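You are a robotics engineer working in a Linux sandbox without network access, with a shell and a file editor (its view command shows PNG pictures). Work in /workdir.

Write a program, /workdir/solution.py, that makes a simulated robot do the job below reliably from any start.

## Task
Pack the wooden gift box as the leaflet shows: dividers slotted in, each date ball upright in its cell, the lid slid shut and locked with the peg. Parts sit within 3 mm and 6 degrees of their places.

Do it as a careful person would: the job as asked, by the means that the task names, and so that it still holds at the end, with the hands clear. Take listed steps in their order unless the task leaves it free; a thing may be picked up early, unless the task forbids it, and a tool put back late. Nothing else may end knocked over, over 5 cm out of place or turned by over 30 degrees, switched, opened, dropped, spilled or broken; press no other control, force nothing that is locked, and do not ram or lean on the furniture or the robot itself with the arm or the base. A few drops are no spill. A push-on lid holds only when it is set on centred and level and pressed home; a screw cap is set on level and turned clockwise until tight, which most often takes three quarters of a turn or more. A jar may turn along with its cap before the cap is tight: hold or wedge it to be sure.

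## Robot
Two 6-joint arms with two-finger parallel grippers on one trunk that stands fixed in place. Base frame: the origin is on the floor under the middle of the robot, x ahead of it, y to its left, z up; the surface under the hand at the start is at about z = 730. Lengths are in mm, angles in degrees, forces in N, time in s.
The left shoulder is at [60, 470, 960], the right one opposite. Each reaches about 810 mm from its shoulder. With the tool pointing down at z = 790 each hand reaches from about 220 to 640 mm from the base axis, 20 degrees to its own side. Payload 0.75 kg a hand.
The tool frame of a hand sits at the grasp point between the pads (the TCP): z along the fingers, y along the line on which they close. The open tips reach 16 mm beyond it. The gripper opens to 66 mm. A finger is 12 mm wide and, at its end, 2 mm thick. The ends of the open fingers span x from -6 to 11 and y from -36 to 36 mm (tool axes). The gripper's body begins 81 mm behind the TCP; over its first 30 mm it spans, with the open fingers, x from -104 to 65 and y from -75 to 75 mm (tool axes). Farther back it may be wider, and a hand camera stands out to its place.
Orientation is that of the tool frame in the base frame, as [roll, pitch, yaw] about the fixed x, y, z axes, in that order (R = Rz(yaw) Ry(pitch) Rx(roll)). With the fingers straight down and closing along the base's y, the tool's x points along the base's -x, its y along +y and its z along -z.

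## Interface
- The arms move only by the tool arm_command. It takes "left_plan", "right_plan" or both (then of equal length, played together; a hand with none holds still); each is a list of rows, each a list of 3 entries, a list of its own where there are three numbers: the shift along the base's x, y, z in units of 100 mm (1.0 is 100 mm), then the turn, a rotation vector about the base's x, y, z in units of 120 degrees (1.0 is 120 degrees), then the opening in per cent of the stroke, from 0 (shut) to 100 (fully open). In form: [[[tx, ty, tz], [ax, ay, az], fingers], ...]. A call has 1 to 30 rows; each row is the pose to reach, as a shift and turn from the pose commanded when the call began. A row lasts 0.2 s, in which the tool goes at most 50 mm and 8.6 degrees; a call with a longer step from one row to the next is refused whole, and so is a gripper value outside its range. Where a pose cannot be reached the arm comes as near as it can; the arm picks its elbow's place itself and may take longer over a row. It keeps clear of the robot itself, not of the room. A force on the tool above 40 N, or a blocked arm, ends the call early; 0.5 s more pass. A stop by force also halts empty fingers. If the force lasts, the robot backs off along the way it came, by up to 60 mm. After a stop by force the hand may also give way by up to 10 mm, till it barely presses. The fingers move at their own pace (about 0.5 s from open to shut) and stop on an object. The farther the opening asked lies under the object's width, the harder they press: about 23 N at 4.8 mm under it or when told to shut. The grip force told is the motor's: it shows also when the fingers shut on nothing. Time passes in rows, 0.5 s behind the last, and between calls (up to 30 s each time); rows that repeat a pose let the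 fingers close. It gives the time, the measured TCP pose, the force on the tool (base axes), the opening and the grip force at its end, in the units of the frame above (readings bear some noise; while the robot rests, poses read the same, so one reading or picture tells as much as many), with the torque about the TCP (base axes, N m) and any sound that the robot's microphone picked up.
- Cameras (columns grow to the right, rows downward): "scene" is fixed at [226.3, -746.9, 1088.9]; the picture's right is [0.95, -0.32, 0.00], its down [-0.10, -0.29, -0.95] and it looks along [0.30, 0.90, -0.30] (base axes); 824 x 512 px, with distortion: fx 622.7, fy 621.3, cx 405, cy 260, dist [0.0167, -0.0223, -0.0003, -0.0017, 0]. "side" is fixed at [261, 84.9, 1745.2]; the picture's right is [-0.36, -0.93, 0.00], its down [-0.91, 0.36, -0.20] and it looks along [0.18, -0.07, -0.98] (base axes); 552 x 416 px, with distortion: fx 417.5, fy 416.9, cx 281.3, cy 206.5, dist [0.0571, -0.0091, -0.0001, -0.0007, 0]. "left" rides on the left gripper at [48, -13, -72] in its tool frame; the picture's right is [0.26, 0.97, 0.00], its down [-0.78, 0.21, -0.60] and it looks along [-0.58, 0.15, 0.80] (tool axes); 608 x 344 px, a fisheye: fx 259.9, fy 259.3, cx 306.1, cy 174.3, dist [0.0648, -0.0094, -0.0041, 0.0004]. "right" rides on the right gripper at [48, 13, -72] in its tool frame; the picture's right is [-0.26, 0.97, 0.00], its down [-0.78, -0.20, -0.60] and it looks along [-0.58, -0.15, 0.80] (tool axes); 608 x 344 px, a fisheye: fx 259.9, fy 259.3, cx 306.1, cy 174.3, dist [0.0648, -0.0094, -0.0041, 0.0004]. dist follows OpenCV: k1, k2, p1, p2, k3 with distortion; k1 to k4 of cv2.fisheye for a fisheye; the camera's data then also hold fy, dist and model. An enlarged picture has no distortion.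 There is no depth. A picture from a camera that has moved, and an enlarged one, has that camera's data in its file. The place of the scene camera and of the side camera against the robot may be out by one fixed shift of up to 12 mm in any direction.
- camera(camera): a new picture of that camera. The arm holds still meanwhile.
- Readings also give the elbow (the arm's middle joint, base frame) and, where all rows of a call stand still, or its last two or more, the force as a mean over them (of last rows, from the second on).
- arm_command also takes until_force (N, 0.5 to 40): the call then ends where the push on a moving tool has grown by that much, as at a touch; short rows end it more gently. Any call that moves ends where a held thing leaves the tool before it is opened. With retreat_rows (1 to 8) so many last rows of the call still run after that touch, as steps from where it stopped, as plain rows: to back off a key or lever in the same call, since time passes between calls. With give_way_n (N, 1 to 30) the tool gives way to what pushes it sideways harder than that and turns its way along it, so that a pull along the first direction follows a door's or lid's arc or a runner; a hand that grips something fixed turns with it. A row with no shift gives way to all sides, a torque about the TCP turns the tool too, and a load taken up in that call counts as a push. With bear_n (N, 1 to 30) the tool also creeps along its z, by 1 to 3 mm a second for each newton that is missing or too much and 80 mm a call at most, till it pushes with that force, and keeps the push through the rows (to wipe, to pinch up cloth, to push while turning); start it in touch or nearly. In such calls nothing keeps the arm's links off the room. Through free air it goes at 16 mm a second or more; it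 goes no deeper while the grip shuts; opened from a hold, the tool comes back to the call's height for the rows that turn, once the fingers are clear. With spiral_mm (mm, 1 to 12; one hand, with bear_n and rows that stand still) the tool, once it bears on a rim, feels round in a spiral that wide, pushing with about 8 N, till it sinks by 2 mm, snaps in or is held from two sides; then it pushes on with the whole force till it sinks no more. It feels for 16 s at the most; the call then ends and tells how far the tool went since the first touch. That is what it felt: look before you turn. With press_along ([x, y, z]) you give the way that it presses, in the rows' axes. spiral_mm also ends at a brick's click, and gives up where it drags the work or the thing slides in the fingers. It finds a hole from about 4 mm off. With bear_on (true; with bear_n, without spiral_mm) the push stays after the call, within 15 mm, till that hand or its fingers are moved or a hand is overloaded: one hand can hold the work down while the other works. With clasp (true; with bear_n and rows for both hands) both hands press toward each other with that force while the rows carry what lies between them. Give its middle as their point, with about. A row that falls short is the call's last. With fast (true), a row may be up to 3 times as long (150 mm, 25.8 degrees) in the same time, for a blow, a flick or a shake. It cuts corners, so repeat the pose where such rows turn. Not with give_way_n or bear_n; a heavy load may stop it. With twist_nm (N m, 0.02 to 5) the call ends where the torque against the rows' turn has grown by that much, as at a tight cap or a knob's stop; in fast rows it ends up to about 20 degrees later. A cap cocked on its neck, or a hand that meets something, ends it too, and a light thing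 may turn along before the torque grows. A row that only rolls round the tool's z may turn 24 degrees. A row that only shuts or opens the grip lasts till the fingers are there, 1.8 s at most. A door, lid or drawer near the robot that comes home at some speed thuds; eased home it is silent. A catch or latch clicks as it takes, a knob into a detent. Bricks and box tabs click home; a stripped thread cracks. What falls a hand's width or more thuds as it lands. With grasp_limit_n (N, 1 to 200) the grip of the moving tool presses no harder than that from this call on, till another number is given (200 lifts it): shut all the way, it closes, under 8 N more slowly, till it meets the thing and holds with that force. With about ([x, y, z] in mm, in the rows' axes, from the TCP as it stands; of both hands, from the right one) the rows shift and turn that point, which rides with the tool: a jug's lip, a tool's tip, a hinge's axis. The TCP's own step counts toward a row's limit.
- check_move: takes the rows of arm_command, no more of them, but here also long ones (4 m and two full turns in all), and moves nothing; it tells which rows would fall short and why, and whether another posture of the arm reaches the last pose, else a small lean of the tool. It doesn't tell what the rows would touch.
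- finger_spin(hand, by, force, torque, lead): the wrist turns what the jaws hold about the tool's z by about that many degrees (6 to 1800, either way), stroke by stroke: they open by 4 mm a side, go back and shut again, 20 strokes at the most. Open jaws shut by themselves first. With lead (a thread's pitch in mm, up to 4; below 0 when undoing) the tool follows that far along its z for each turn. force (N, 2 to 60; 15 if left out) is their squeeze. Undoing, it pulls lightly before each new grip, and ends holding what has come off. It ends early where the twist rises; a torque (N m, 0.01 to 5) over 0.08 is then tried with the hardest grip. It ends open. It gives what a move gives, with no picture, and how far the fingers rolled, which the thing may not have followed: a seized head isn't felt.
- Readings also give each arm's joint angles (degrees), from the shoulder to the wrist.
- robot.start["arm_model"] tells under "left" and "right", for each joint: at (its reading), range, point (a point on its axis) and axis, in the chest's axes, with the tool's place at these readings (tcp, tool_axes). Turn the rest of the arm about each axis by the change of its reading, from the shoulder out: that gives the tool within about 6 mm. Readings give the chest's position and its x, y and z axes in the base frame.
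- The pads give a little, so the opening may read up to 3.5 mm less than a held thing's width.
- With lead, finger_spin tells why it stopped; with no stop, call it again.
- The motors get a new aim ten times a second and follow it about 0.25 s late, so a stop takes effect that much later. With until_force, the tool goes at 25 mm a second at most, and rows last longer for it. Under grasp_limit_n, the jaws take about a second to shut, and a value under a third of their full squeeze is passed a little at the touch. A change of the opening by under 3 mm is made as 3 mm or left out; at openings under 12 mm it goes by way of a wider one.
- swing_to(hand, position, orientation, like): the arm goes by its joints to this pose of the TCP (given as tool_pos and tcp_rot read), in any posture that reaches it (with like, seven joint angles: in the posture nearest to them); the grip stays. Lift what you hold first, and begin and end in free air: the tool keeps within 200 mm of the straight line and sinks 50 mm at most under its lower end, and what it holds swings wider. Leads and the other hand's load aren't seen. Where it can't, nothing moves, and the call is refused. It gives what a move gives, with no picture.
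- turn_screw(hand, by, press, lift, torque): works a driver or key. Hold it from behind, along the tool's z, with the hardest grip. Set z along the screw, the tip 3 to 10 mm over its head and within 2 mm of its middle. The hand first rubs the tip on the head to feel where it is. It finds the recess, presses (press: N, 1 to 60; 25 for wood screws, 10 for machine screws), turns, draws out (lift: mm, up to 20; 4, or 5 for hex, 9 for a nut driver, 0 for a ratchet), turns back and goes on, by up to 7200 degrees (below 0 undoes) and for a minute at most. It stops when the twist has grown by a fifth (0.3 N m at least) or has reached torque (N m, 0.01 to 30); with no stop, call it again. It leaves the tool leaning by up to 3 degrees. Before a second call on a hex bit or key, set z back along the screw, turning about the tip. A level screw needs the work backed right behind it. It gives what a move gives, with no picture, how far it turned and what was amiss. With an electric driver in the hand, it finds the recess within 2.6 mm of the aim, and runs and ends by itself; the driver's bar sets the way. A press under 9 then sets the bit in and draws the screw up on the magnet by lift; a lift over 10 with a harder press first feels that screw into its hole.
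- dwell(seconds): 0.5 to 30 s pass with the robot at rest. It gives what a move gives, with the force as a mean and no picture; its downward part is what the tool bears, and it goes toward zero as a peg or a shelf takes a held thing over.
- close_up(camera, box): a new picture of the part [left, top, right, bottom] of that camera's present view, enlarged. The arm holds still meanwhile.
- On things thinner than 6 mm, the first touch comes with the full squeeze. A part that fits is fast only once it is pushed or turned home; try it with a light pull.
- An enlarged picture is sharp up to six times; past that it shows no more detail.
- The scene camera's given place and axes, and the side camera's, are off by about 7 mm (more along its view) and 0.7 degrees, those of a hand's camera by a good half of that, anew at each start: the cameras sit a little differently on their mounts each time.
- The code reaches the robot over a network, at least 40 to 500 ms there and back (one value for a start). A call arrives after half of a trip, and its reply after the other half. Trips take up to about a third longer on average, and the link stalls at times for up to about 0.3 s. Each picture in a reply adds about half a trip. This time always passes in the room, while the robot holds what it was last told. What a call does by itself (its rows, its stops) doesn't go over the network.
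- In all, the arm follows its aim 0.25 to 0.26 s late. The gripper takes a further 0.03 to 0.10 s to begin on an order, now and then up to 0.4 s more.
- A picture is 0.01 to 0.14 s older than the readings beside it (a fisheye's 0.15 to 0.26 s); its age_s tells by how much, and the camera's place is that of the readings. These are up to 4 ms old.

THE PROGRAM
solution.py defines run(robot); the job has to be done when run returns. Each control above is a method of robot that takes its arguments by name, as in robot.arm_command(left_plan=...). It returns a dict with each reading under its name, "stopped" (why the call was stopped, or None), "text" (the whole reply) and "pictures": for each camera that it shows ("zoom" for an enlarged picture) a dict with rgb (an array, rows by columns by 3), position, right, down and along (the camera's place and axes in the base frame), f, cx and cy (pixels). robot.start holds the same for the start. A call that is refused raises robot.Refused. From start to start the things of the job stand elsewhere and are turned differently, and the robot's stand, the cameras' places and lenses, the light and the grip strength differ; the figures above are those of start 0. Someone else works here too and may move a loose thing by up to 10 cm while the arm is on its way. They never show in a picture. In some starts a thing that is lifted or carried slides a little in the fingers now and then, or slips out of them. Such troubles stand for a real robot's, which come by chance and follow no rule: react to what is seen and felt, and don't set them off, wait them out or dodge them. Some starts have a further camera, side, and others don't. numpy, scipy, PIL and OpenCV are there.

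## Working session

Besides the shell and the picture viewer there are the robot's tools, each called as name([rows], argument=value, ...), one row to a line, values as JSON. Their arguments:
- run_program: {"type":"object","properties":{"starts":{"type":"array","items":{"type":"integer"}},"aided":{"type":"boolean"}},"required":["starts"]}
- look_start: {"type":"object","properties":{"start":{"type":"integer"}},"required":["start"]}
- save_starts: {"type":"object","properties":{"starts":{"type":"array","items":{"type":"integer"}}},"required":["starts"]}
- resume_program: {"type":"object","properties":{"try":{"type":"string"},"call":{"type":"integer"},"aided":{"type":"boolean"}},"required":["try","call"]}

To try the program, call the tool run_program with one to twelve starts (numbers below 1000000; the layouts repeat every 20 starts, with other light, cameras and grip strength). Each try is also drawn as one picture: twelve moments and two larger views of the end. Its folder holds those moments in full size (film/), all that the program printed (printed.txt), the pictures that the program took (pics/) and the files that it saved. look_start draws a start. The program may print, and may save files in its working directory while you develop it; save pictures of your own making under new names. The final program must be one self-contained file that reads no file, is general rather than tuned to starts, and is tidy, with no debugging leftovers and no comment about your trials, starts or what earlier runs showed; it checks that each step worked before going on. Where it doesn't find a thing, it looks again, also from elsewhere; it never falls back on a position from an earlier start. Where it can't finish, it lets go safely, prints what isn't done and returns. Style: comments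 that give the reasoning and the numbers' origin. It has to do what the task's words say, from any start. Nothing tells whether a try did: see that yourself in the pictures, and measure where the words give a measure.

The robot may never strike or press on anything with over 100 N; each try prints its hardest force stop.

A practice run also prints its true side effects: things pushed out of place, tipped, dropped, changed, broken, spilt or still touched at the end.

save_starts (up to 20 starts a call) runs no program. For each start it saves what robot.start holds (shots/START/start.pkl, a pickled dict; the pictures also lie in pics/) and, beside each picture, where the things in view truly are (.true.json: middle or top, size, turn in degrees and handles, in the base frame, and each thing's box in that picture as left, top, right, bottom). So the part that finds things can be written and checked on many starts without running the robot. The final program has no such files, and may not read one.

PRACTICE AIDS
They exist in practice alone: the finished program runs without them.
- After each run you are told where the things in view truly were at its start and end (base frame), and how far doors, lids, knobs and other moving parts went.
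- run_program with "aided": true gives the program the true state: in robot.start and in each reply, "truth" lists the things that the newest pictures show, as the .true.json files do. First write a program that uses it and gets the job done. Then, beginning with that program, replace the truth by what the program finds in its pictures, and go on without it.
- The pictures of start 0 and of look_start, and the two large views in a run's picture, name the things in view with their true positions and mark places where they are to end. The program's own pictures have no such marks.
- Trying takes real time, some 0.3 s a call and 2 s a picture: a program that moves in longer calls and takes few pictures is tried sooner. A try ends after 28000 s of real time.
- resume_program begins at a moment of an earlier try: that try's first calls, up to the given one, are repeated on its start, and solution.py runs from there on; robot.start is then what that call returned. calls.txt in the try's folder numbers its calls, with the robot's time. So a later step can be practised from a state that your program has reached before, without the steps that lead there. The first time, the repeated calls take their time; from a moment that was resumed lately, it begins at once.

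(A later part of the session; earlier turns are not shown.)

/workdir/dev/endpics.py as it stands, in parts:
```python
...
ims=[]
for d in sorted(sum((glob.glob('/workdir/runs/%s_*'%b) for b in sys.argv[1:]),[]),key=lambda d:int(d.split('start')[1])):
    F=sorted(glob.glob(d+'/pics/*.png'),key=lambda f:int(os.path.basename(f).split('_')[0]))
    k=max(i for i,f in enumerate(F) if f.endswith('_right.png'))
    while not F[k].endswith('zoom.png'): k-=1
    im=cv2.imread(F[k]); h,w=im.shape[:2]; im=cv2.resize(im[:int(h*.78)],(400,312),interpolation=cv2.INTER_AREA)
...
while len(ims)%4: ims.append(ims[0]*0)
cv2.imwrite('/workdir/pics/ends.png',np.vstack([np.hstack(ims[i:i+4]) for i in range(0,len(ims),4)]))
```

View /workdir/pics/leaf.png

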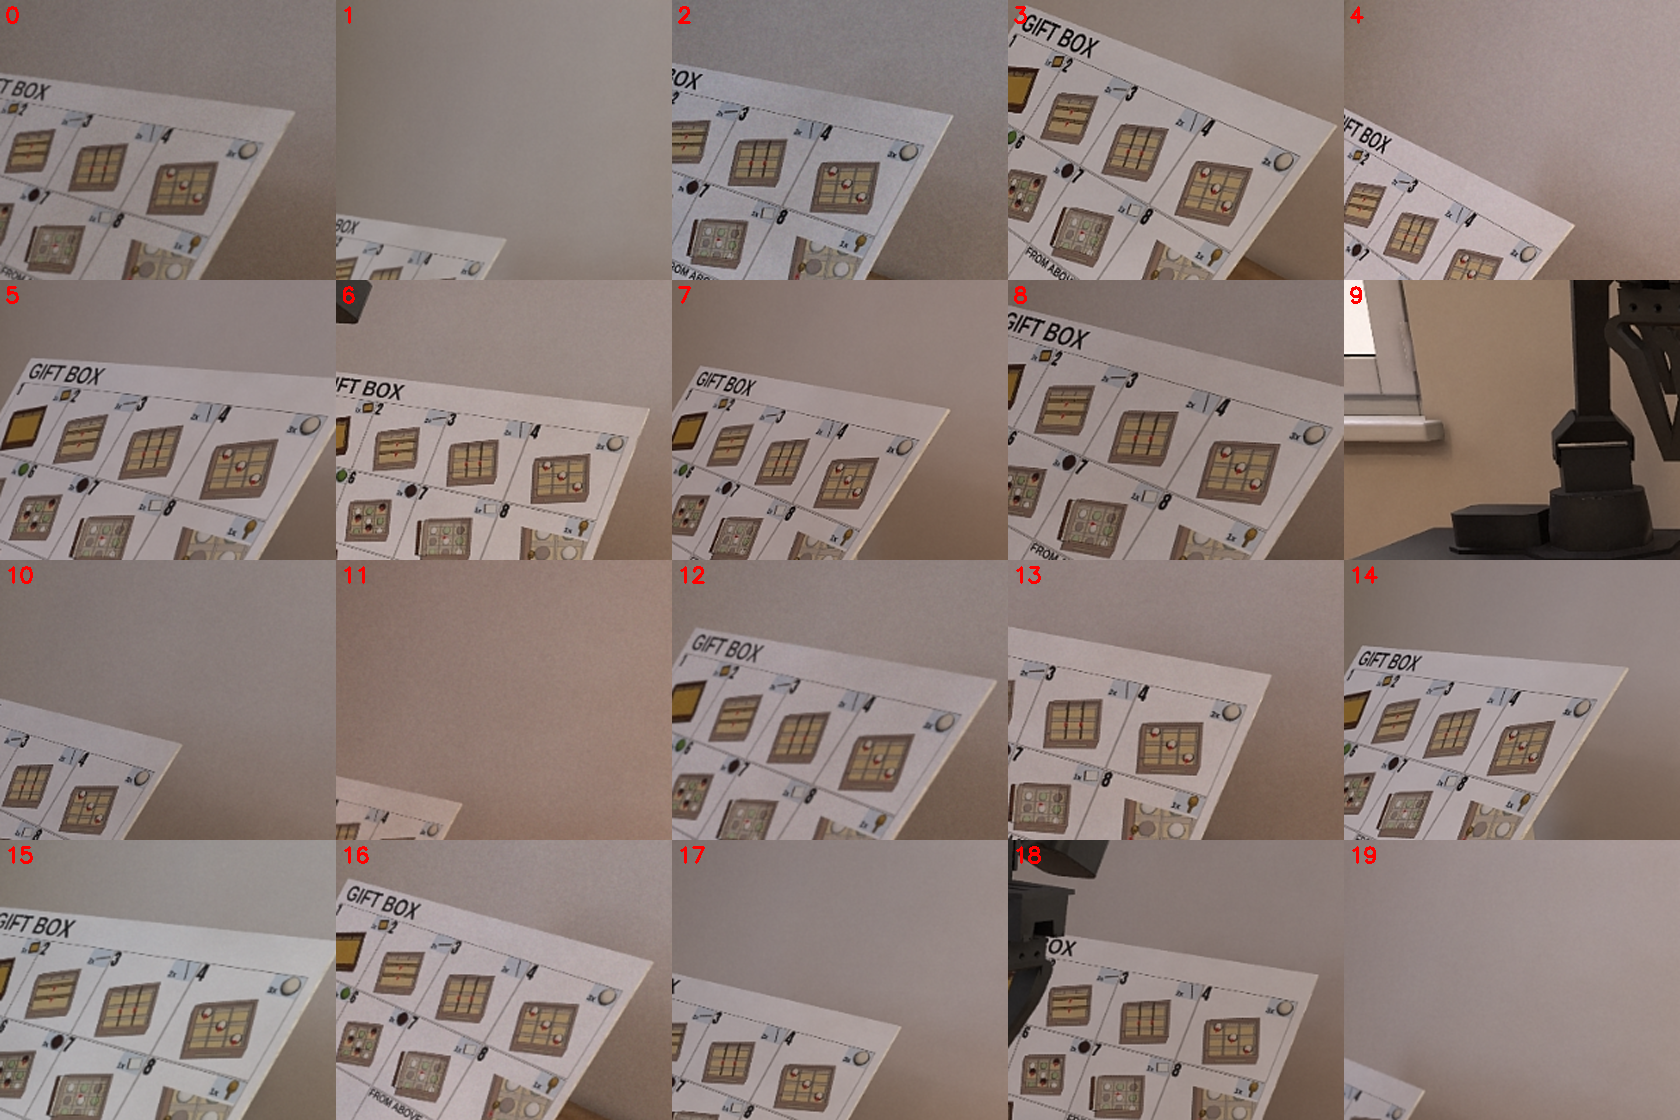

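```bash
cd /workdir && cat > dev/leaf.py <<'EOF'
import cv2,numpy as np,json
ims=[]
sift=cv2.SIFT_create()
up=lambda im:cv2.resize(im,None,fx=3,fy=3,interpolation=cv2.INTER_CUBIC)
ref=up(cv2.imread('/workdir/shots/2/pics/000_scene.png'))
cv2.imwrite('/workdir/pics/ref.png',ref[::2,::2])
k0,d0=sift.detectAndCompute(ref,None)
for s in range(20):
    im=cv2.imread('/workdir/shots/%d/pics/000_scene.png'%s); c=json.load(open('/workdir/shots/%d/pics/000_scene.json'%s))
    c=c.get('camera',c)
    R=np.array([c['right'],c['down'],c['along']]); p=R@(np.array([760,-10,790])-c['position'])
    x,y=p[:2]/p[2]*c['f']+(c['cx'],c['cy']); r=135/p[2]*c['f']
    M=np.array([[168/r,0,168-x*168/r],[0,168/r,140-y*168/r]])
    c=cv2.warpAffine(im,M,(336,280),flags=cv2.INTER_CUBIC); cv2.putText(c,str(s),(5,22),0,.7,(0,0,255),2); ims.append(c)
cv2.imwrite('/workdir/pics/leaf.png',np.vstack([np.hstack(ims[i:i+5]) for i in range(0,20,5)]))
EOF
python dev/leaf.py
cat > dev/endpics2.py <<'EOF'
import sys,glob,os,cv2,numpy as np
ims=[]
for d in sorted(sum((glob.glob('/workdir/runs/%s_*'%b) for b in sys.argv[1:]),[]),key=lambda d:int(d.split('start')[1])):
    F=sorted(glob.glob(d+'/pics/*.png'),key=lambda f:int(os.path.basename(f).split('_')[0]))
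    # the last picture before the search for the lid is the top view of the right-hand column
    last=max(i for i,f in enumerate(F) if f.endswith('_left.png'))
    k=min(i for i,f in enumerate(F) if f.endswith('_left.png') and i>last-8)
    while not F[k].endswith('zoom.png'): k-=1
    im=cv2.imread(F[k]); h,w=im.shape[:2]; im=cv2.resize(im[int(h*.12):int(h*.9)],(400,312),interpolation=cv2.INTER_AREA)
    im=np.clip(im*(170/np.percentile(im,90)),0,255).astype(np.uint8)
    cv2.putText(im,d.split('start')[1],(5,22),0,.7,(255,255,255),2); ims.append(im)
while len(ims)%4: ims.append(ims[0]*0)
cv2.imwrite('/workdir/pics/ends.png',np.vstack([np.hstack(ims[i:i+4]) for i in range(0,len(ims),4)]))
EOF
python dev/endpics2.py 047 048
```

```text
(no output)
```

View /workdir/pics/leaf.png

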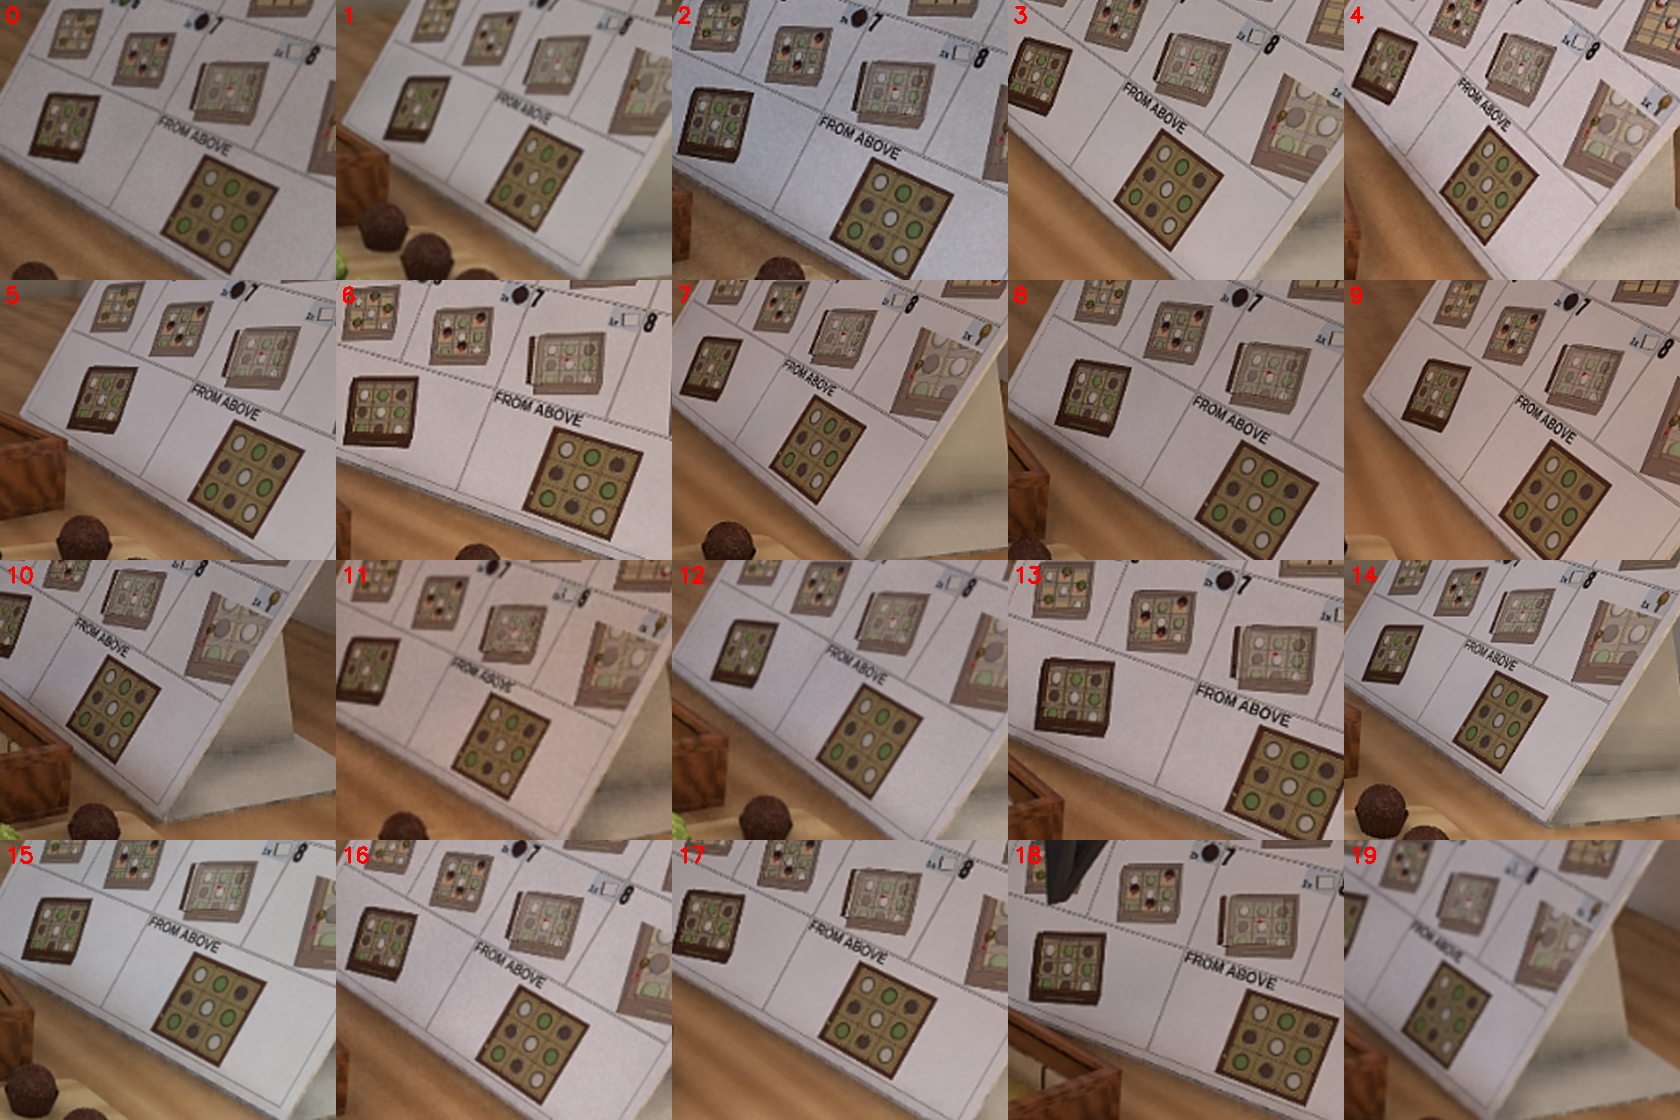

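View /workdir/pics/ends.png

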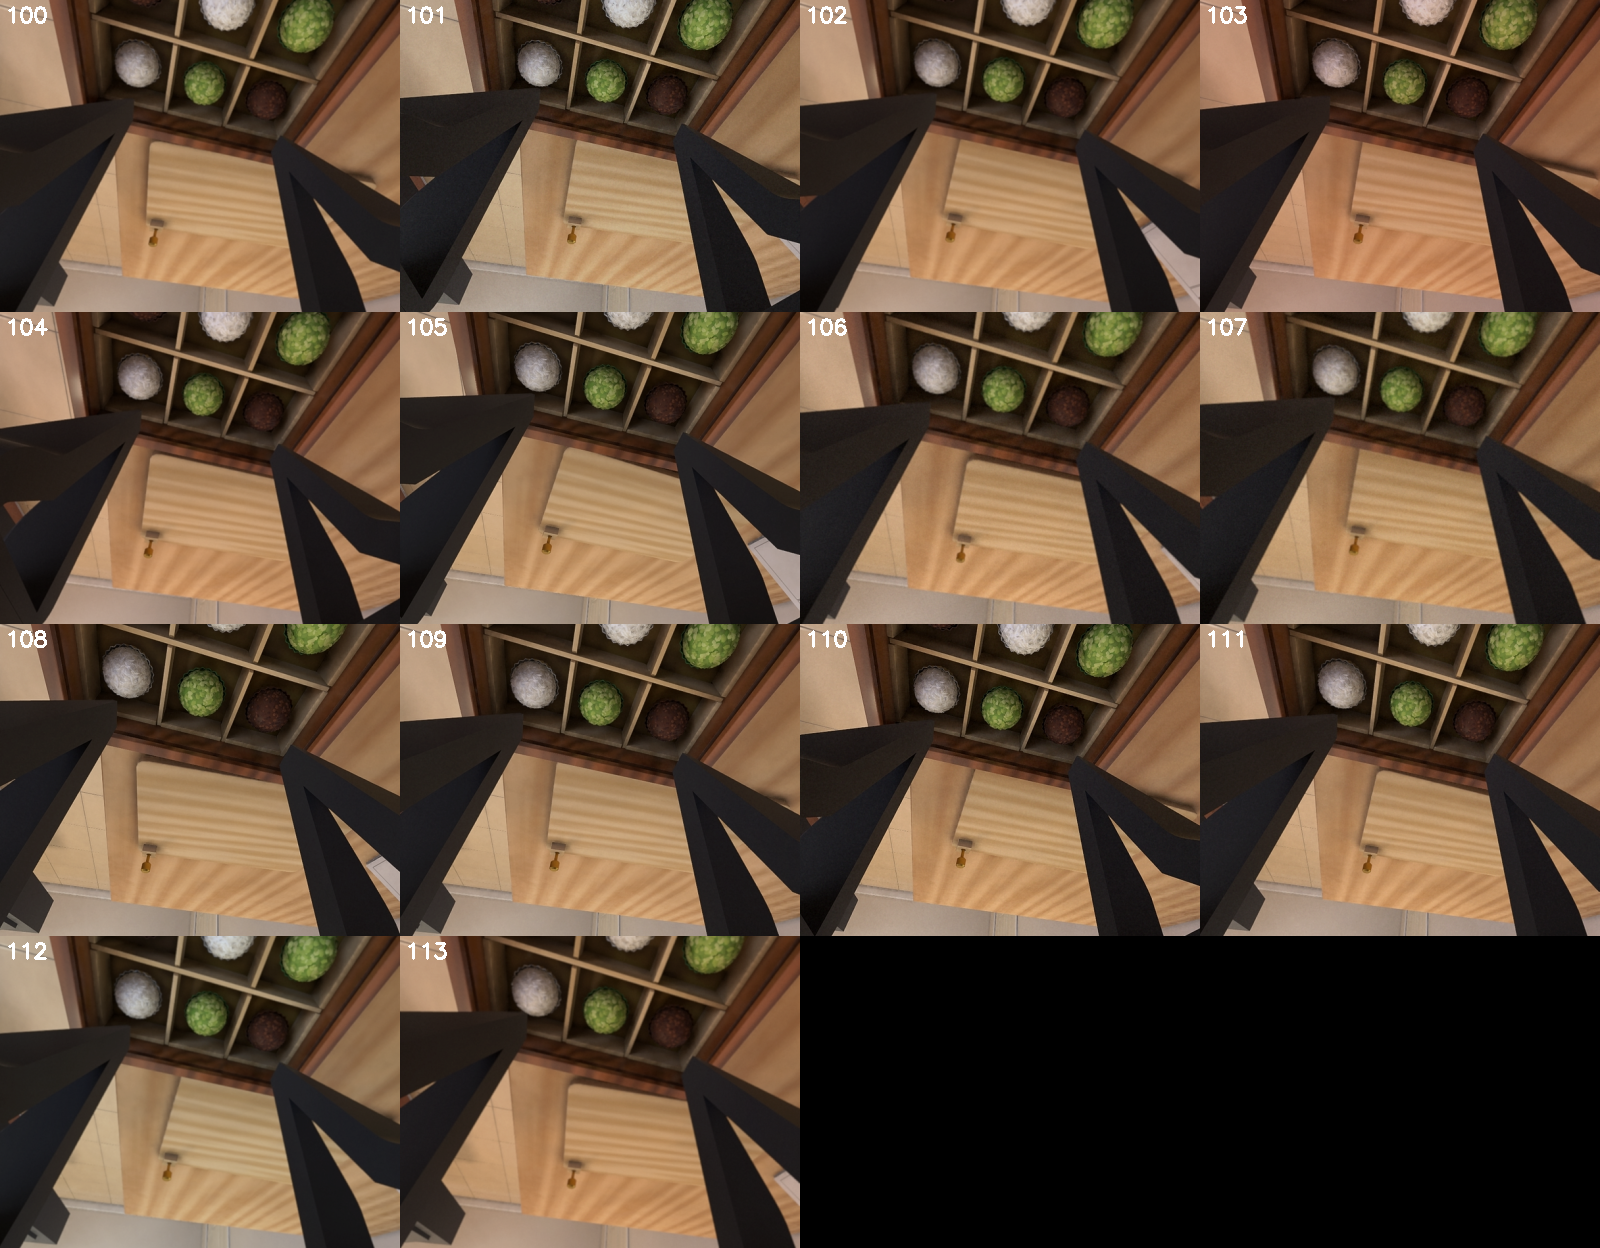

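run_program(starts=[114,115,116,117,118,119,120,121,122,123,124,125])

```text
start 114: the program ran to its end; ended at 992 s after 704 calls; force stops 0; side effects: none; picture: runs/049_start114/film.png
truly, at the start (base frame, mm): wooden gift box middle [522.0, 66.0, 757.0], turned -80.0 degrees; long divider middle [408.0, 326.0, 752.0], turned -91.0 degrees; short divider middle [344.0, 327.0, 752.0], turned -91.0 degrees; long divider middle [440.0, 326.0, 752.0], turned -91.0 degrees; short divider middle [376.0, 326.0, 752.0], turned -91.0 degrees; coconut date ball middle [439.0, -135.0, 756.0], turned -93.0 degrees; coconut date ball middle [435.0, -205.0, 756.0], turned -93.0 degrees; coconut date ball middle [432.0, -275.0, 756.0], turned -93.0 degrees; pistachio date ball middle [514.0, -139.0, 756.0], turned -93.0 degrees; pistachio date ball middle [510.0, -209.0, 756.0], turned -93.0 degrees; pistachio date ball middle [507.0, -279.0, 756.0], turned -93.0 degrees; cocoa date ball middle [589.0, -143.0, 756.0], turned -93.0 degrees; cocoa date ball middle [585.0, -213.0, 756.0], turned -93.0 degrees; cocoa date ball middle [581.0, -283.0, 756.0], turned -93.0 degrees; sliding window lid middle [559.0, 325.0, 757.0], turned -91.0 degrees; brass peg middle [366.0, -286.0, 760.0], turned -93.0 degrees
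truly, at the end (base frame, mm): wooden gift box middle [371.0, 28.0, 757.0], turned -89.0 degrees; long divider middle [397.0, 26.0, 748.0], turned -89.0 degrees; short divider middle [371.0, -4.0, 748.0], turned 0.0 degrees; long divider middle [344.0, 26.0, 748.0], turned -89.0 degrees; short divider middle [370.0, 55.0, 748.0], turned 0.0 degrees; coconut date ball middle [318.0, -34.0, 752.0], turned -94.0 degrees; coconut date ball middle [371.0, 25.0, 752.0], turned -129.0 degrees; coconut date ball middle [423.0, 85.0, 752.0], turned -87.0 degrees; pistachio date ball middle [424.0, 27.0, 752.0], turned -128.0 degrees; pistachio date ball middle [373.0, -33.0, 752.0], turned -32.0 degrees; pistachio date ball middle [317.0, 84.0, 752.0], turned -115.0 degrees; cocoa date ball middle [370.0, 85.0, 752.0], turned -94.0 degrees; cocoa date ball middle [317.0, 25.0, 752.0], turned -119.0 degrees; cocoa date ball middle [424.0, -34.0, 752.0], turned -150.0 degrees; sliding window lid middle [370.0, 31.0, 783.0], turned -89.0 degrees; brass peg middle [317.0, 123.0, 784.0], turned -100.0 degrees

start 115: the program ran to its end; ended at 969 s after 619 calls; force stops 0; side effects: none; picture: runs/049_start115/film.png
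truly, at the start (base frame, mm): wooden gift box middle [539.0, 28.0, 757.0], turned -100.0 degrees; long divider middle [404.0, 316.0, 752.0], turned -87.0 degrees; short divider middle [340.0, 313.0, 752.0], turned -87.0 degrees; long divider middle [436.0, 317.0, 752.0], turned -87.0 degrees; short divider middle [372.0, 314.0, 752.0], turned -87.0 degrees; coconut date ball middle [426.0, -152.0, 756.0], turned -90.0 degrees; coconut date ball middle [426.0, -222.0, 756.0], turned -90.0 degrees; coconut date ball middle [426.0, -292.0, 756.0], turned -90.0 degrees; pistachio date ball middle [501.0, -152.0, 756.0], turned -90.0 degrees; pistachio date ball middle [501.0, -222.0, 756.0], turned -90.0 degrees; pistachio date ball middle [501.0, -292.0, 756.0], turned -90.0 degrees; cocoa date ball middle [576.0, -153.0, 756.0], turned -90.0 degrees; cocoa date ball middle [576.0, -223.0, 756.0], turned -90.0 degrees; cocoa date ball middle [576.0, -293.0, 756.0], turned -90.0 degrees; sliding window lid middle [555.0, 323.0, 757.0], turned -87.0 degrees; brass peg middle [361.0, -307.0, 760.0], turned -90.0 degrees
truly, at the end (base frame, mm): wooden gift box middle [375.0, 29.0, 757.0], turned -88.0 degrees; long divider middle [402.0, 27.0, 748.0], turned -88.0 degrees; short divider middle [376.0, -3.0, 748.0], turned 2.0 degrees; long divider middle [349.0, 26.0, 748.0], turned -88.0 degrees; short divider middle [374.0, 56.0, 748.0], turned 2.0 degrees; coconut date ball middle [324.0, -34.0, 752.0], turned -91.0 degrees; coconut date ball middle [428.0, 88.0, 752.0], turned -113.0 degrees; coconut date ball middle [375.0, 26.0, 751.0], turned -124.0 degrees; pistachio date ball middle [429.0, 29.0, 752.0], turned -125.0 degrees; pistachio date ball middle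 [377.0, -33.0, 752.0], turned -29.0 degrees; pistachio date ball middle [319.0, 83.0, 752.0], turned -87.0 degrees; cocoa date ball middle [374.0, 86.0, 752.0], turned -91.0 degrees; cocoa date ball middle [322.0, 25.0, 752.0], turned -115.0 degrees; cocoa date ball middle [431.0, -32.0, 752.0], turned -149.0 degrees; sliding window lid middle [375.0, 32.0, 783.0], turned -88.0 degrees; brass peg middle [319.0, 123.0, 784.0], turned -121.0 degrees
Trouble with a coconut ball: the coconut ball doesn't stand between the fingers.

start 116: the program ran to its end; ended at 966 s after 608 calls; force stops 0; side effects: none; picture: runs/049_start116/film.png
truly, at the start (base frame, mm): wooden gift box middle [509.0, 62.0, 757.0], turned -96.0 degrees; long divider middle [412.0, 311.0, 752.0], turned -88.0 degrees; short divider middle [348.0, 308.0, 752.0], turned -88.0 degrees; long divider middle [444.0, 312.0, 752.0], turned -88.0 degrees; short divider middle [380.0, 309.0, 752.0], turned -88.0 degrees; coconut date ball middle [436.0, -146.0, 756.0], turned -92.0 degrees; coconut date ball middle [433.0, -216.0, 756.0], turned -92.0 degrees; coconut date ball middle [431.0, -286.0, 756.0], turned -92.0 degrees; pistachio date ball middle [511.0, -148.0, 756.0], turned -92.0 degrees; pistachio date ball middle [508.0, -218.0, 756.0], turned -92.0 degrees; pistachio date ball middle [506.0, -288.0, 756.0], turned -92.0 degrees; cocoa date ball middle [586.0, -151.0, 756.0], turned -92.0 degrees; cocoa date ball middle [583.0, -221.0, 756.0], turned -92.0 degrees; cocoa date ball middle [581.0, -291.0, 756.0], turned -92.0 degrees; sliding window lid middle [563.0, 318.0, 757.0], turned -88.0 degrees; brass peg middle [365.0, -298.0, 760.0], turned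 -92.0 degrees
truly, at the end (base frame, mm): wooden gift box middle [381.0, 28.0, 757.0], turned -89.0 degrees; long divider middle [355.0, 25.0, 748.0], turned -89.0 degrees; short divider middle [381.0, 55.0, 748.0], turned 1.0 degrees; long divider middle [408.0, 25.0, 748.0], turned -89.0 degrees; short divider middle [382.0, -4.0, 748.0], turned 1.0 degrees; coconut date ball middle [330.0, -34.0, 752.0], turned -93.0 degrees; coconut date ball middle [381.0, 25.0, 752.0], turned -127.0 degrees; coconut date ball middle [435.0, 85.0, 752.0], turned -109.0 degrees; pistachio date ball middle [434.0, 25.0, 752.0], turned -138.0 degrees; pistachio date ball middle [383.0, -33.0, 752.0], turned -31.0 degrees; pistachio date ball middle [328.0, 84.0, 752.0], turned -105.0 degrees; cocoa date ball middle [381.0, 85.0, 752.0], turned -83.0 degrees; cocoa date ball middle [328.0, 24.0, 752.0], turned -116.0 degrees; cocoa date ball middle [435.0, -33.0, 752.0], turned -150.0 degrees; sliding window lid middle [381.0, 31.0, 783.0], turned -89.0 degrees; brass peg middle [327.0, 123.0, 784.0], turned -100.0 degrees

start 117: the program ran to its end; ended at 1201 s after 685 calls; force stops 0; side effects: none; picture: runs/049_start117/film.png
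truly, at the start (base frame, mm): wooden gift box middle [497.0, 79.0, 757.0], turned -91.0 degrees; long divider middle [403.0, 326.0, 752.0], turned -90.0 degrees; short divider middle [339.0, 326.0, 752.0], turned -90.0 degrees; long divider middle [435.0, 326.0, 752.0], turned -90.0 degrees; short divider middle [371.0, 326.0, 752.0], turned -90.0 degrees; coconut date ball middle [426.0, -156.0, 756.0], turned -91.0 degrees; coconut date ball middle [425.0, -226.0, 756.0], turned -91.0 degrees; coconut date ball middle [424.0, -296.0, 756.0], turned -91.0 degrees; pistachio date ball middle [501.0, -157.0, 756.0], turned -91.0 degrees; pistachio date ball middle [500.0, -227.0, 756.0], turned -91.0 degrees; pistachio date ball middle [499.0, -297.0, 756.0], turned -91.0 degrees; cocoa date ball middle [576.0, -158.0, 756.0], turned -91.0 degrees; cocoa date ball middle [575.0, -228.0, 756.0], turned -91.0 degrees; cocoa date ball middle [574.0, -298.0, 756.0], turned -91.0 degrees; sliding window lid middle [554.0, 326.0, 757.0], turned -90.0 degrees; brass peg middle [359.0, -310.0, 760.0], turned -91.0 degrees
truly, at the end (base frame, mm): wooden gift box middle [378.0, 31.0, 757.0], turned -88.0 degrees; long divider middle [405.0, 29.0, 748.0], turned -88.0 degrees; short divider middle [378.0, 58.0, 748.0], turned 2.0 degrees; long divider middle [352.0, 27.0, 748.0], turned -88.0 degrees; short divider middle [380.0, -1.0, 748.0], turned 2.0 degrees; coconut date ball middle [329.0, -33.0, 752.0], turned -90.0 degrees; coconut date ball middle [379.0, 28.0, 752.0], turned -123.0 degrees; coconut date ball middle [429.0, 90.0, 752.0], turned -105.0 degrees; pistachio date ball middle [431.0, 31.0, 752.0], turned -133.0 degrees; pistachio date ball middle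 [381.0, -31.0, 752.0], turned -29.0 degrees; pistachio date ball middle [324.0, 86.0, 752.0], turned -90.0 degrees; cocoa date ball middle [377.0, 88.0, 752.0], turned -80.0 degrees; cocoa date ball middle [326.0, 25.0, 752.0], turned -114.0 degrees; cocoa date ball middle [434.0, -29.0, 752.0], turned -109.0 degrees; sliding window lid middle [379.0, 33.0, 783.0], turned -88.0 degrees; brass peg middle [322.0, 124.0, 784.0], turned -91.0 degrees
Trouble with a long divider: the divider doesn't go down between the walls.

start 118: the program ran to its end; ended at 962 s after 634 calls; force stops 0; side effects: none; picture: runs/049_start118/film.png
truly, at the start (base frame, mm): wooden gift box middle [533.0, 18.0, 757.0], turned -92.0 degrees; long divider middle [414.0, 270.0, 752.0], turned -86.0 degrees; short divider middle [350.0, 266.0, 752.0], turned -86.0 degrees; long divider middle [446.0, 272.0, 752.0], turned -86.0 degrees; short divider middle [382.0, 268.0, 752.0], turned -86.0 degrees; coconut date ball middle [445.0, -149.0, 756.0], turned -91.0 degrees; coconut date ball middle [444.0, -219.0, 756.0], turned -91.0 degrees; coconut date ball middle [443.0, -289.0, 756.0], turned -91.0 degrees; pistachio date ball middle [520.0, -150.0, 756.0], turned -91.0 degrees; pistachio date ball middle [519.0, -220.0, 756.0], turned -91.0 degrees; pistachio date ball middle [518.0, -290.0, 756.0], turned -91.0 degrees; cocoa date ball middle [595.0, -151.0, 756.0], turned -91.0 degrees; cocoa date ball middle [594.0, -221.0, 756.0], turned -91.0 degrees; cocoa date ball middle [593.0, -291.0, 756.0], turned -91.0 degrees; sliding window lid middle [565.0, 280.0, 757.0], turned -86.0 degrees; brass peg middle [377.0, -303.0, 760.0], turned -91.0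 degrees
truly, at the end (base frame, mm): wooden gift box middle [377.0, 31.0, 757.0], turned -89.0 degrees; long divider middle [404.0, 29.0, 748.0], turned -89.0 degrees; short divider middle [378.0, -1.0, 748.0], turned 1.0 degrees; long divider middle [351.0, 29.0, 748.0], turned -89.0 degrees; short divider middle [377.0, 59.0, 748.0], turned 1.0 degrees; coconut date ball middle [326.0, -29.0, 752.0], turned -91.0 degrees; coconut date ball middle [377.0, 30.0, 752.0], turned -124.0 degrees; coconut date ball middle [430.0, 88.0, 752.0], turned -107.0 degrees; pistachio date ball middle [431.0, 30.0, 752.0], turned -136.0 degrees; pistachio date ball middle [379.0, -31.0, 752.0], turned -29.0 degrees; pistachio date ball middle [324.0, 87.0, 752.0], turned -88.0 degrees; cocoa date ball middle [378.0, 88.0, 752.0], turned -82.0 degrees; cocoa date ball middle [323.0, 28.0, 752.0], turned -115.0 degrees; cocoa date ball middle [430.0, -30.0, 752.0], turned -149.0 degrees; sliding window lid middle [377.0, 34.0, 783.0], turned -89.0 degrees; brass peg middle [323.0, 126.0, 784.0], turned -103.0 degrees

start 119: the program ran to its end; ended at 996 s after 670 calls; force stops 0; side effects: none; picture: runs/049_start119/film.png
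truly, at the start (base frame, mm): wooden gift box middle [520.0, 31.0, 757.0], turned -90.0 degrees; long divider middle [401.0, 272.0, 752.0], turned -87.0 degrees; short divider middle [337.0, 268.0, 752.0], turned -87.0 degrees; long divider middle [433.0, 274.0, 752.0], turned -87.0 degrees; short divider middle [369.0, 270.0, 752.0], turned -87.0 degrees; coconut date ball middle [447.0, -136.0, 756.0], turned -96.0 degrees; coconut date ball middle [440.0, -205.0, 756.0], turned -96.0 degrees; coconut date ball middle [434.0, -275.0, 756.0], turned -96.0 degrees; pistachio date ball middle [522.0, -143.0, 756.0], turned -96.0 degrees; pistachio date ball middle [515.0, -213.0, 756.0], turned -96.0 degrees; pistachio date ball middle [508.0, -283.0, 756.0], turned -96.0 degrees; cocoa date ball middle [597.0, -151.0, 756.0], turned -96.0 degrees; cocoa date ball middle [590.0, -220.0, 756.0], turned -96.0 degrees; cocoa date ball middle [583.0, -290.0, 756.0], turned -96.0 degrees; sliding window lid middle [552.0, 281.0, 757.0], turned -87.0 degrees; brass peg middle [367.0, -284.0, 760.0], turned -96.0 degrees
truly, at the end (base frame, mm): wooden gift box middle [377.0, 27.0, 757.0], turned -90.0 degrees; long divider middle [351.0, 24.0, 748.0], turned -90.0 degrees; short divider middle [377.0, 53.0, 748.0], turned 0.0 degrees; long divider middle [404.0, 24.0, 748.0], turned -90.0 degrees; short divider middle [377.0, -5.0, 748.0], turned 0.0 degrees; coconut date ball middle [325.0, -33.0, 752.0], turned -96.0 degrees; coconut date ball middle [378.0, 24.0, 752.0], turned -133.0 degrees; coconut date ball middle [430.0, 82.0, 752.0], turned -111.0 degrees; pistachio date ball middle [430.0, 24.0, 752.0], turned -140.0 degrees; pistachio date ball middle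 [377.0, -35.0, 752.0], turned -36.0 degrees; pistachio date ball middle [324.0, 82.0, 752.0], turned -106.0 degrees; cocoa date ball middle [378.0, 83.0, 752.0], turned -88.0 degrees; cocoa date ball middle [324.0, 24.0, 752.0], turned -121.0 degrees; cocoa date ball middle [430.0, -33.0, 752.0], turned -155.0 degrees; sliding window lid middle [377.0, 30.0, 783.0], turned -90.0 degrees; brass peg middle [323.0, 122.0, 784.0], turned -101.0 degrees

start 120: the program ran to its end; ended at 972 s after 627 calls; force stops 0; side effects: none; picture: runs/049_start120/film.png
truly, at the start (base frame, mm): wooden gift box middle [487.0, 41.0, 757.0], turned -94.0 degrees; long divider middle [408.0, 293.0, 752.0], turned -85.0 degrees; short divider middle [344.0, 287.0, 752.0], turned -85.0 degrees; long divider middle [440.0, 296.0, 752.0], turned -85.0 degrees; short divider middle [376.0, 290.0, 752.0], turned -85.0 degrees; coconut date ball middle [420.0, -154.0, 756.0], turned -88.0 degrees; coconut date ball middle [423.0, -224.0, 756.0], turned -88.0 degrees; coconut date ball middle [425.0, -294.0, 756.0], turned -88.0 degrees; pistachio date ball middle [495.0, -151.0, 756.0], turned -88.0 degrees; pistachio date ball middle [498.0, -221.0, 756.0], turned -88.0 degrees; pistachio date ball middle [500.0, -291.0, 756.0], turned -88.0 degrees; cocoa date ball middle [570.0, -148.0, 756.0], turned -88.0 degrees; cocoa date ball middle [573.0, -218.0, 756.0], turned -88.0 degrees; cocoa date ball middle [575.0, -288.0, 756.0], turned -88.0 degrees; sliding window lid middle [558.0, 307.0, 757.0], turned -85.0 degrees; brass peg middle [361.0, -311.0, 760.0], turned -88.0 degrees
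truly, at the end (base frame, mm): wooden gift box middle [381.0, 27.0, 757.0], turned -88.0 degrees; long divider middle [354.0, 24.0, 748.0], turned -88.0 degrees; short divider middle [380.0, 55.0, 748.0], turned 2.0 degrees; long divider middle [408.0, 26.0, 748.0], turned -88.0 degrees; short divider middle [382.0, -5.0, 748.0], turned 2.0 degrees; coconut date ball middle [331.0, -36.0, 752.0], turned -87.0 degrees; coconut date ball middle [381.0, 25.0, 752.0], turned -120.0 degrees; coconut date ball middle [431.0, 87.0, 752.0], turned -102.0 degrees; pistachio date ball middle [435.0, 27.0, 752.0], turned -133.0 degrees; pistachio date ball middle [383.0, -34.0, 752.0], turned -25.0 degrees; pistachio date ball middle [326.0, 81.0, 752.0], turned -86.0 degrees; cocoa date ball middle [379.0, 84.0, 752.0], turned -78.0 degrees; cocoa date ball middle [328.0, 23.0, 752.0], turned -111.0 degrees; cocoa date ball middle [437.0, -31.0, 752.0], turned -105.0 degrees; sliding window lid middle [381.0, 30.0, 783.0], turned -87.0 degrees; brass peg middle [324.0, 121.0, 784.0], turned -90.0 degrees
Trouble with the peg: the peg isn't seen in the lid's hole.

start 121: the program ran to its end; ended at 1204 s after 681 calls; force stops 0; side effects: none; picture: runs/049_start121/film.png
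truly, at the start (base frame, mm): wooden gift box middle [535.0, 36.0, 757.0], turned -88.0 degrees; long divider middle [397.0, 274.0, 752.0], turned -89.0 degrees; short divider middle [333.0, 273.0, 752.0], turned -89.0 degrees; long divider middle [429.0, 274.0, 752.0], turned -89.0 degrees; short divider middle [365.0, 273.0, 752.0], turned -89.0 degrees; coconut date ball middle [443.0, -145.0, 756.0], turned -88.0 degrees; coconut date ball middle [445.0, -215.0, 756.0], turned -88.0 degrees; coconut date ball middle [447.0, -285.0, 756.0], turned -88.0 degrees; pistachio date ball middle [518.0, -143.0, 756.0], turned -88.0 degrees; pistachio date ball middle [520.0, -213.0, 756.0], turned -88.0 degrees; pistachio date ball middle [522.0, -283.0, 756.0], turned -88.0 degrees; cocoa date ball middle [593.0, -141.0, 756.0], turned -88.0 degrees; cocoa date ball middle [595.0, -211.0, 756.0], turned -88.0 degrees; cocoa date ball middle [597.0, -281.0, 756.0], turned -88.0 degrees; sliding window lid middle [548.0, 276.0, 757.0], turned -89.0 degrees; brass peg middle [382.0, -302.0, 760.0], turned -88.0 degrees
truly, at the end (base frame, mm): wooden gift box middle [374.0, 27.0, 757.0], turned -89.0 degrees; long divider middle [347.0, 24.0, 748.0], turned -89.0 degrees; short divider middle [373.0, 54.0, 748.0], turned 1.0 degrees; long divider middle [400.0, 25.0, 748.0], turned -89.0 degrees; short divider middle [374.0, -5.0, 748.0], turned 1.0 degrees; coconut date ball middle [323.0, -35.0, 752.0], turned -89.0 degrees; coconut date ball middle [374.0, 25.0, 752.0], turned -123.0 degrees; coconut date ball middle [426.0, 85.0, 752.0], turned -103.0 degrees; pistachio date ball middle [426.0, 25.0, 752.0], turned -125.0 degrees; pistachio date ball middle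 [320.0, 82.0, 752.0], turned -92.0 degrees; pistachio date ball middle [375.0, -35.0, 752.0], turned -16.0 degrees; cocoa date ball middle [374.0, 83.0, 752.0], turned -80.0 degrees; cocoa date ball middle [321.0, 24.0, 752.0], turned -110.0 degrees; cocoa date ball middle [428.0, -34.0, 752.0], turned -146.0 degrees; sliding window lid middle [374.0, 30.0, 783.0], turned -89.0 degrees; brass peg middle [332.0, 116.0, 793.0], turned 179.0 degrees
Trouble with the peg: the right arm was stopped: the peg has slipped out.
Trouble with the peg: the peg isn't seen in the lid's hole.
Trouble with the peg: the peg isn't seen in the lid's hole.
Trouble with the peg: the peg isn't seen in the lid's hole.
Trouble with the peg: the peg isn't seen in the lid's hole.
Not done: the peg

start 122: the program ran to its end; ended at 866 s after 541 calls; force stops 0; side effects: none; picture: runs/049_start122/film.png
truly, at the start (base frame, mm): wooden gift box middle [505.0, 56.0, 757.0], turned -91.0 degrees; long divider middle [403.0, 330.0, 752.0], turned -93.0 degrees; short divider middle [339.0, 333.0, 752.0], turned -93.0 degrees; long divider middle [435.0, 328.0, 752.0], turned -93.0 degrees; short divider middle [371.0, 331.0, 752.0], turned -93.0 degrees; coconut date ball middle [448.0, -138.0, 756.0], turned -92.0 degrees; coconut date ball middle [446.0, -208.0, 756.0], turned -92.0 degrees; coconut date ball middle [443.0, -278.0, 756.0], turned -92.0 degrees; pistachio date ball middle [523.0, -141.0, 756.0], turned -92.0 degrees; pistachio date ball middle [520.0, -211.0, 756.0], turned -92.0 degrees; pistachio date ball middle [518.0, -281.0, 756.0], turned -92.0 degrees; cocoa date ball middle [598.0, -144.0, 756.0], turned -92.0 degrees; cocoa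 date ball middle [595.0, -214.0, 756.0], turned -92.0 degrees; cocoa date ball middle [593.0, -284.0, 756.0], turned -92.0 degrees; sliding window lid middle [554.0, 322.0, 757.0], turned -93.0 degrees; brass peg middle [377.0, -291.0, 760.0], turned -92.0 degrees
truly, at the end (base frame, mm): wooden gift box middle [388.0, 23.0, 757.0], turned -89.0 degrees; long divider middle [415.0, 21.0, 748.0], turned -89.0 degrees; short divider middle [388.0, 51.0, 748.0], turned 1.0 degrees; long divider middle [362.0, 21.0, 748.0], turned -89.0 degrees; short divider middle [389.0, -8.0, 748.0], turned 1.0 degrees; coconut date ball middle [337.0, -39.0, 752.0], turned -91.0 degrees; coconut date ball middle [389.0, 21.0, 752.0], turned -127.0 degrees; coconut date ball middle [442.0, 81.0, 752.0], turned -109.0 degrees; pistachio date ball middle [441.0, 23.0, 752.0], turned -126.0 degrees; pistachio date ball middle [390.0, -39.0, 752.0], turned -31.0 degrees; pistachio date ball middle [335.0, 79.0, 752.0], turned -94.0 degrees; cocoa date ball middle [389.0, 80.0, 752.0], turned -84.0 degrees; cocoa date ball middle [336.0, 21.0, 752.0], turned -118.0 degrees; cocoa date ball middle [442.0, -37.0, 752.0], turned -150.0 degrees; sliding window lid middle [388.0, 26.0, 783.0], turned -89.0 degrees; brass peg middle [334.0, 118.0, 784.0], turned -99.0 degrees

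start 123: the program ran to its end; ended at 1233 s after 834 calls; force stops 0; side effects: none; picture: runs/049_start123/film.png
truly, at the start (base frame, mm): wooden gift box middle [479.0, 50.0, 757.0], turned -89.0 degrees; long divider middle [419.0, 290.0, 752.0], turned -90.0 degrees; short divider middle [355.0, 290.0, 752.0], turned -90.0 degrees; long divider middle [451.0, 290.0, 752.0], turned -90.0 degrees; short divider middle [387.0, 290.0, 752.0], turned -90.0 degrees; coconut date ball middle [448.0, -135.0, 756.0], turned -90.0 degrees; coconut date ball middle [448.0, -205.0, 756.0], turned -90.0 degrees; coconut date ball middle [448.0, -275.0, 756.0], turned -90.0 degrees; pistachio date ball middle [523.0, -135.0, 756.0], turned -90.0 degrees; pistachio date ball middle [523.0, -205.0, 756.0], turned -90.0 degrees; pistachio date ball middle [523.0, -275.0, 756.0], turned -90.0 degrees; cocoa date ball middle [598.0, -135.0, 756.0], turned -90.0 degrees; cocoa date ball middle [598.0, -205.0, 756.0], turned -90.0 degrees; cocoa date ball middle [598.0, -275.0, 756.0], turned -90.0 degrees; sliding window lid middle [570.0, 291.0, 757.0], turned -90.0 degrees; brass peg middle [383.0, -290.0, 760.0], turned -90.0 degrees
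truly, at the end (base frame, mm): wooden gift box middle [388.0, 25.0, 757.0], turned -89.0 degrees; long divider middle [362.0, 22.0, 748.0], turned -89.0 degrees; short divider middle [388.0, -7.0, 748.0], turned 1.0 degrees; long divider middle [414.0, 23.0, 748.0], turned -89.0 degrees; short divider middle [388.0, 52.0, 748.0], turned 1.0 degrees; coconut date ball middle [336.0, -37.0, 752.0], turned -91.0 degrees; coconut date ball middle [388.0, 23.0, 752.0], turned -124.0 degrees; coconut date ball middle [440.0, 83.0, 752.0], turned -107.0 degrees; pistachio date ball middle [441.0, 23.0, 752.0], turned -136.0 degrees; pistachio date ball middle [389.0, -36.0, 752.0], turned -28.0 degrees; pistachio date ball middle [335.0, 81.0, 752.0], turned -92.0 degrees; cocoa date ball middle [386.0, 82.0, 752.0], turned -81.0 degrees; cocoa date ball middle [334.0, 22.0, 752.0], turned -115.0 degrees; cocoa date ball middle [442.0, -35.0, 752.0], turned -31.0 degrees; sliding window lid middle [388.0, 28.0, 783.0], turned -89.0 degrees; brass peg middle [334.0, 120.0, 784.0], turned -100.0 degrees
Trouble with a cocoa ball: the right arm was stopped: the cocoa ball has slipped out.
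Trouble with a cocoa ball: the cocoa ball doesn't stand between the fingers.
Trouble with the peg: the peg isn't seen in the lid's hole.

start 124: the program ran to its end; ended at 1414 s after 732 calls; force stops 0; side effects: none; picture: runs/049_start124/film.png
truly, at the start (base frame, mm): wooden gift box middle [535.0, 20.0, 757.0], turned -100.0 degrees; long divider middle [403.0, 321.0, 752.0], turned -95.0 degrees; short divider middle [340.0, 327.0, 752.0], turned -95.0 degrees; long divider middle [435.0, 318.0, 752.0], turned -95.0 degrees; short divider middle [372.0, 324.0, 752.0], turned -95.0 degrees; coconut date ball middle [431.0, -159.0, 756.0], turned -89.0 degrees; coconut date ball middle [432.0, -229.0, 756.0], turned -89.0 degrees; coconut date ball middle [434.0, -298.0, 756.0], turned -89.0 degrees; pistachio date ball middle [506.0, -157.0, 756.0], turned -89.0 degrees; pistachio date ball middle [507.0, -227.0, 756.0], turned -89.0 degrees; pistachio date ball middle [509.0, -297.0, 756.0], turned -89.0 degrees; cocoa date ball middle [581.0, -156.0, 756.0], turned -89.0 degrees; cocoa date ball middle [582.0, -226.0, 756.0], turned -89.0 degrees; cocoa date ball middle [584.0, -296.0, 756.0], turned -89.0 degrees; sliding window lid middle [554.0, 307.0, 757.0], turned -95.0 degrees; brass peg middle [369.0, -315.0, 760.0], turned -89.0 degrees
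truly, at the end (base frame, mm): wooden gift box middle [381.0, 32.0, 757.0], turned -91.0 degrees; long divider middle [408.0, 30.0, 748.0], turned -90.0 degrees; short divider middle [382.0, 59.0, 748.0], turned -1.0 degrees; long divider middle [355.0, 30.0, 748.0], turned -91.0 degrees; short divider middle [381.0, 0.0, 748.0], turned 0.0 degrees; coconut date ball middle [328.0, -28.0, 752.0], turned -90.0 degrees; coconut date ball middle [382.0, 32.0, 752.0], turned -123.0 degrees; coconut date ball middle [435.0, 88.0, 752.0], turned -106.0 degrees; pistachio date ball middle [434.0, 30.0, 752.0], turned -135.0 degrees; pistachio date ball middle [381.0, -28.0, 752.0], turned -28.0 degrees; pistachio date ball middle [330.0, 88.0, 752.0], turned -99.0 degrees; cocoa date ball middle [382.0, 89.0, 752.0], turned -71.0 degrees; cocoa date ball middle [329.0, 31.0, 752.0], turned -114.0 degrees; cocoa date ball middle [434.0, -28.0, 752.0], turned -107.0 degrees; sliding window lid middle [381.0, 35.0, 783.0], turned -90.0 degrees; brass peg middle [329.0, 128.0, 784.0], turned -87.0 degrees

start 125: the program ran to its end; ended at 909 s after 616 calls; force stops 0; side effects: none; picture: runs/049_start125/film.png
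truly, at the start (base frame, mm): wooden gift box middle [537.0, 49.0, 757.0], turned -80.0 degrees; long divider middle [411.0, 308.0, 752.0], turned -88.0 degrees; short divider middle [347.0, 306.0, 752.0], turned -88.0 degrees; long divider middle [443.0, 309.0, 752.0], turned -88.0 degrees; short divider middle [379.0, 307.0, 752.0], turned -88.0 degrees; coconut date ball middle [445.0, -146.0, 756.0], turned -93.0 degrees; coconut date ball middle [442.0, -216.0, 756.0], turned -93.0 degrees; coconut date ball middle [439.0, -286.0, 756.0], turned -93.0 degrees; pistachio date ball middle [520.0, -150.0, 756.0], turned -93.0 degrees; pistachio date ball middle [517.0, -220.0, 756.0], turned -93.0 degrees; pistachio date ball middle [514.0, -290.0, 756.0], turned -93.0 degrees; cocoa date ball middle [595.0, -153.0, 756.0], turned -93.0 degrees; cocoa date ball middle [592.0, -223.0, 756.0], turned -93.0 degrees; cocoa date ball middle [588.0, -293.0, 756.0], turned -93.0 degrees; sliding window lid middle [562.0, 313.0, 757.0], turned -88.0 degrees; brass peg middle [373.0, -298.0, 760.0], turned -93.0 degrees
truly, at the end (base frame, mm): wooden gift box middle [374.0, 30.0, 757.0], turned -88.0 degrees; long divider middle [401.0, 28.0, 748.0], turned -88.0 degrees; short divider middle [375.0, -2.0, 748.0], turned 2.0 degrees; long divider middle [348.0, 27.0, 748.0], turned -88.0 degrees; short divider middle [373.0, 57.0, 748.0], turned 2.0 degrees; coconut date ball middle [323.0, -33.0, 752.0], turned -91.0 degrees; coconut date ball middle [375.0, 28.0, 752.0], turned -125.0 degrees; coconut date ball middle [426.0, 90.0, 752.0], turned -127.0 degrees; pistachio date ball middle [427.0, 29.0, 752.0], turned -126.0 degrees; pistachio date ball middle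 [376.0, -32.0, 752.0], turned -31.0 degrees; pistachio date ball middle [320.0, 86.0, 752.0], turned -112.0 degrees; cocoa date ball middle [373.0, 86.0, 752.0], turned -92.0 degrees; cocoa date ball middle [320.0, 25.0, 752.0], turned -116.0 degrees; cocoa date ball middle [429.0, -30.0, 752.0], turned -148.0 degrees; sliding window lid middle [374.0, 33.0, 783.0], turned -88.0 degrees; brass peg middle [318.0, 124.0, 784.0], turned -93.0 degrees
```

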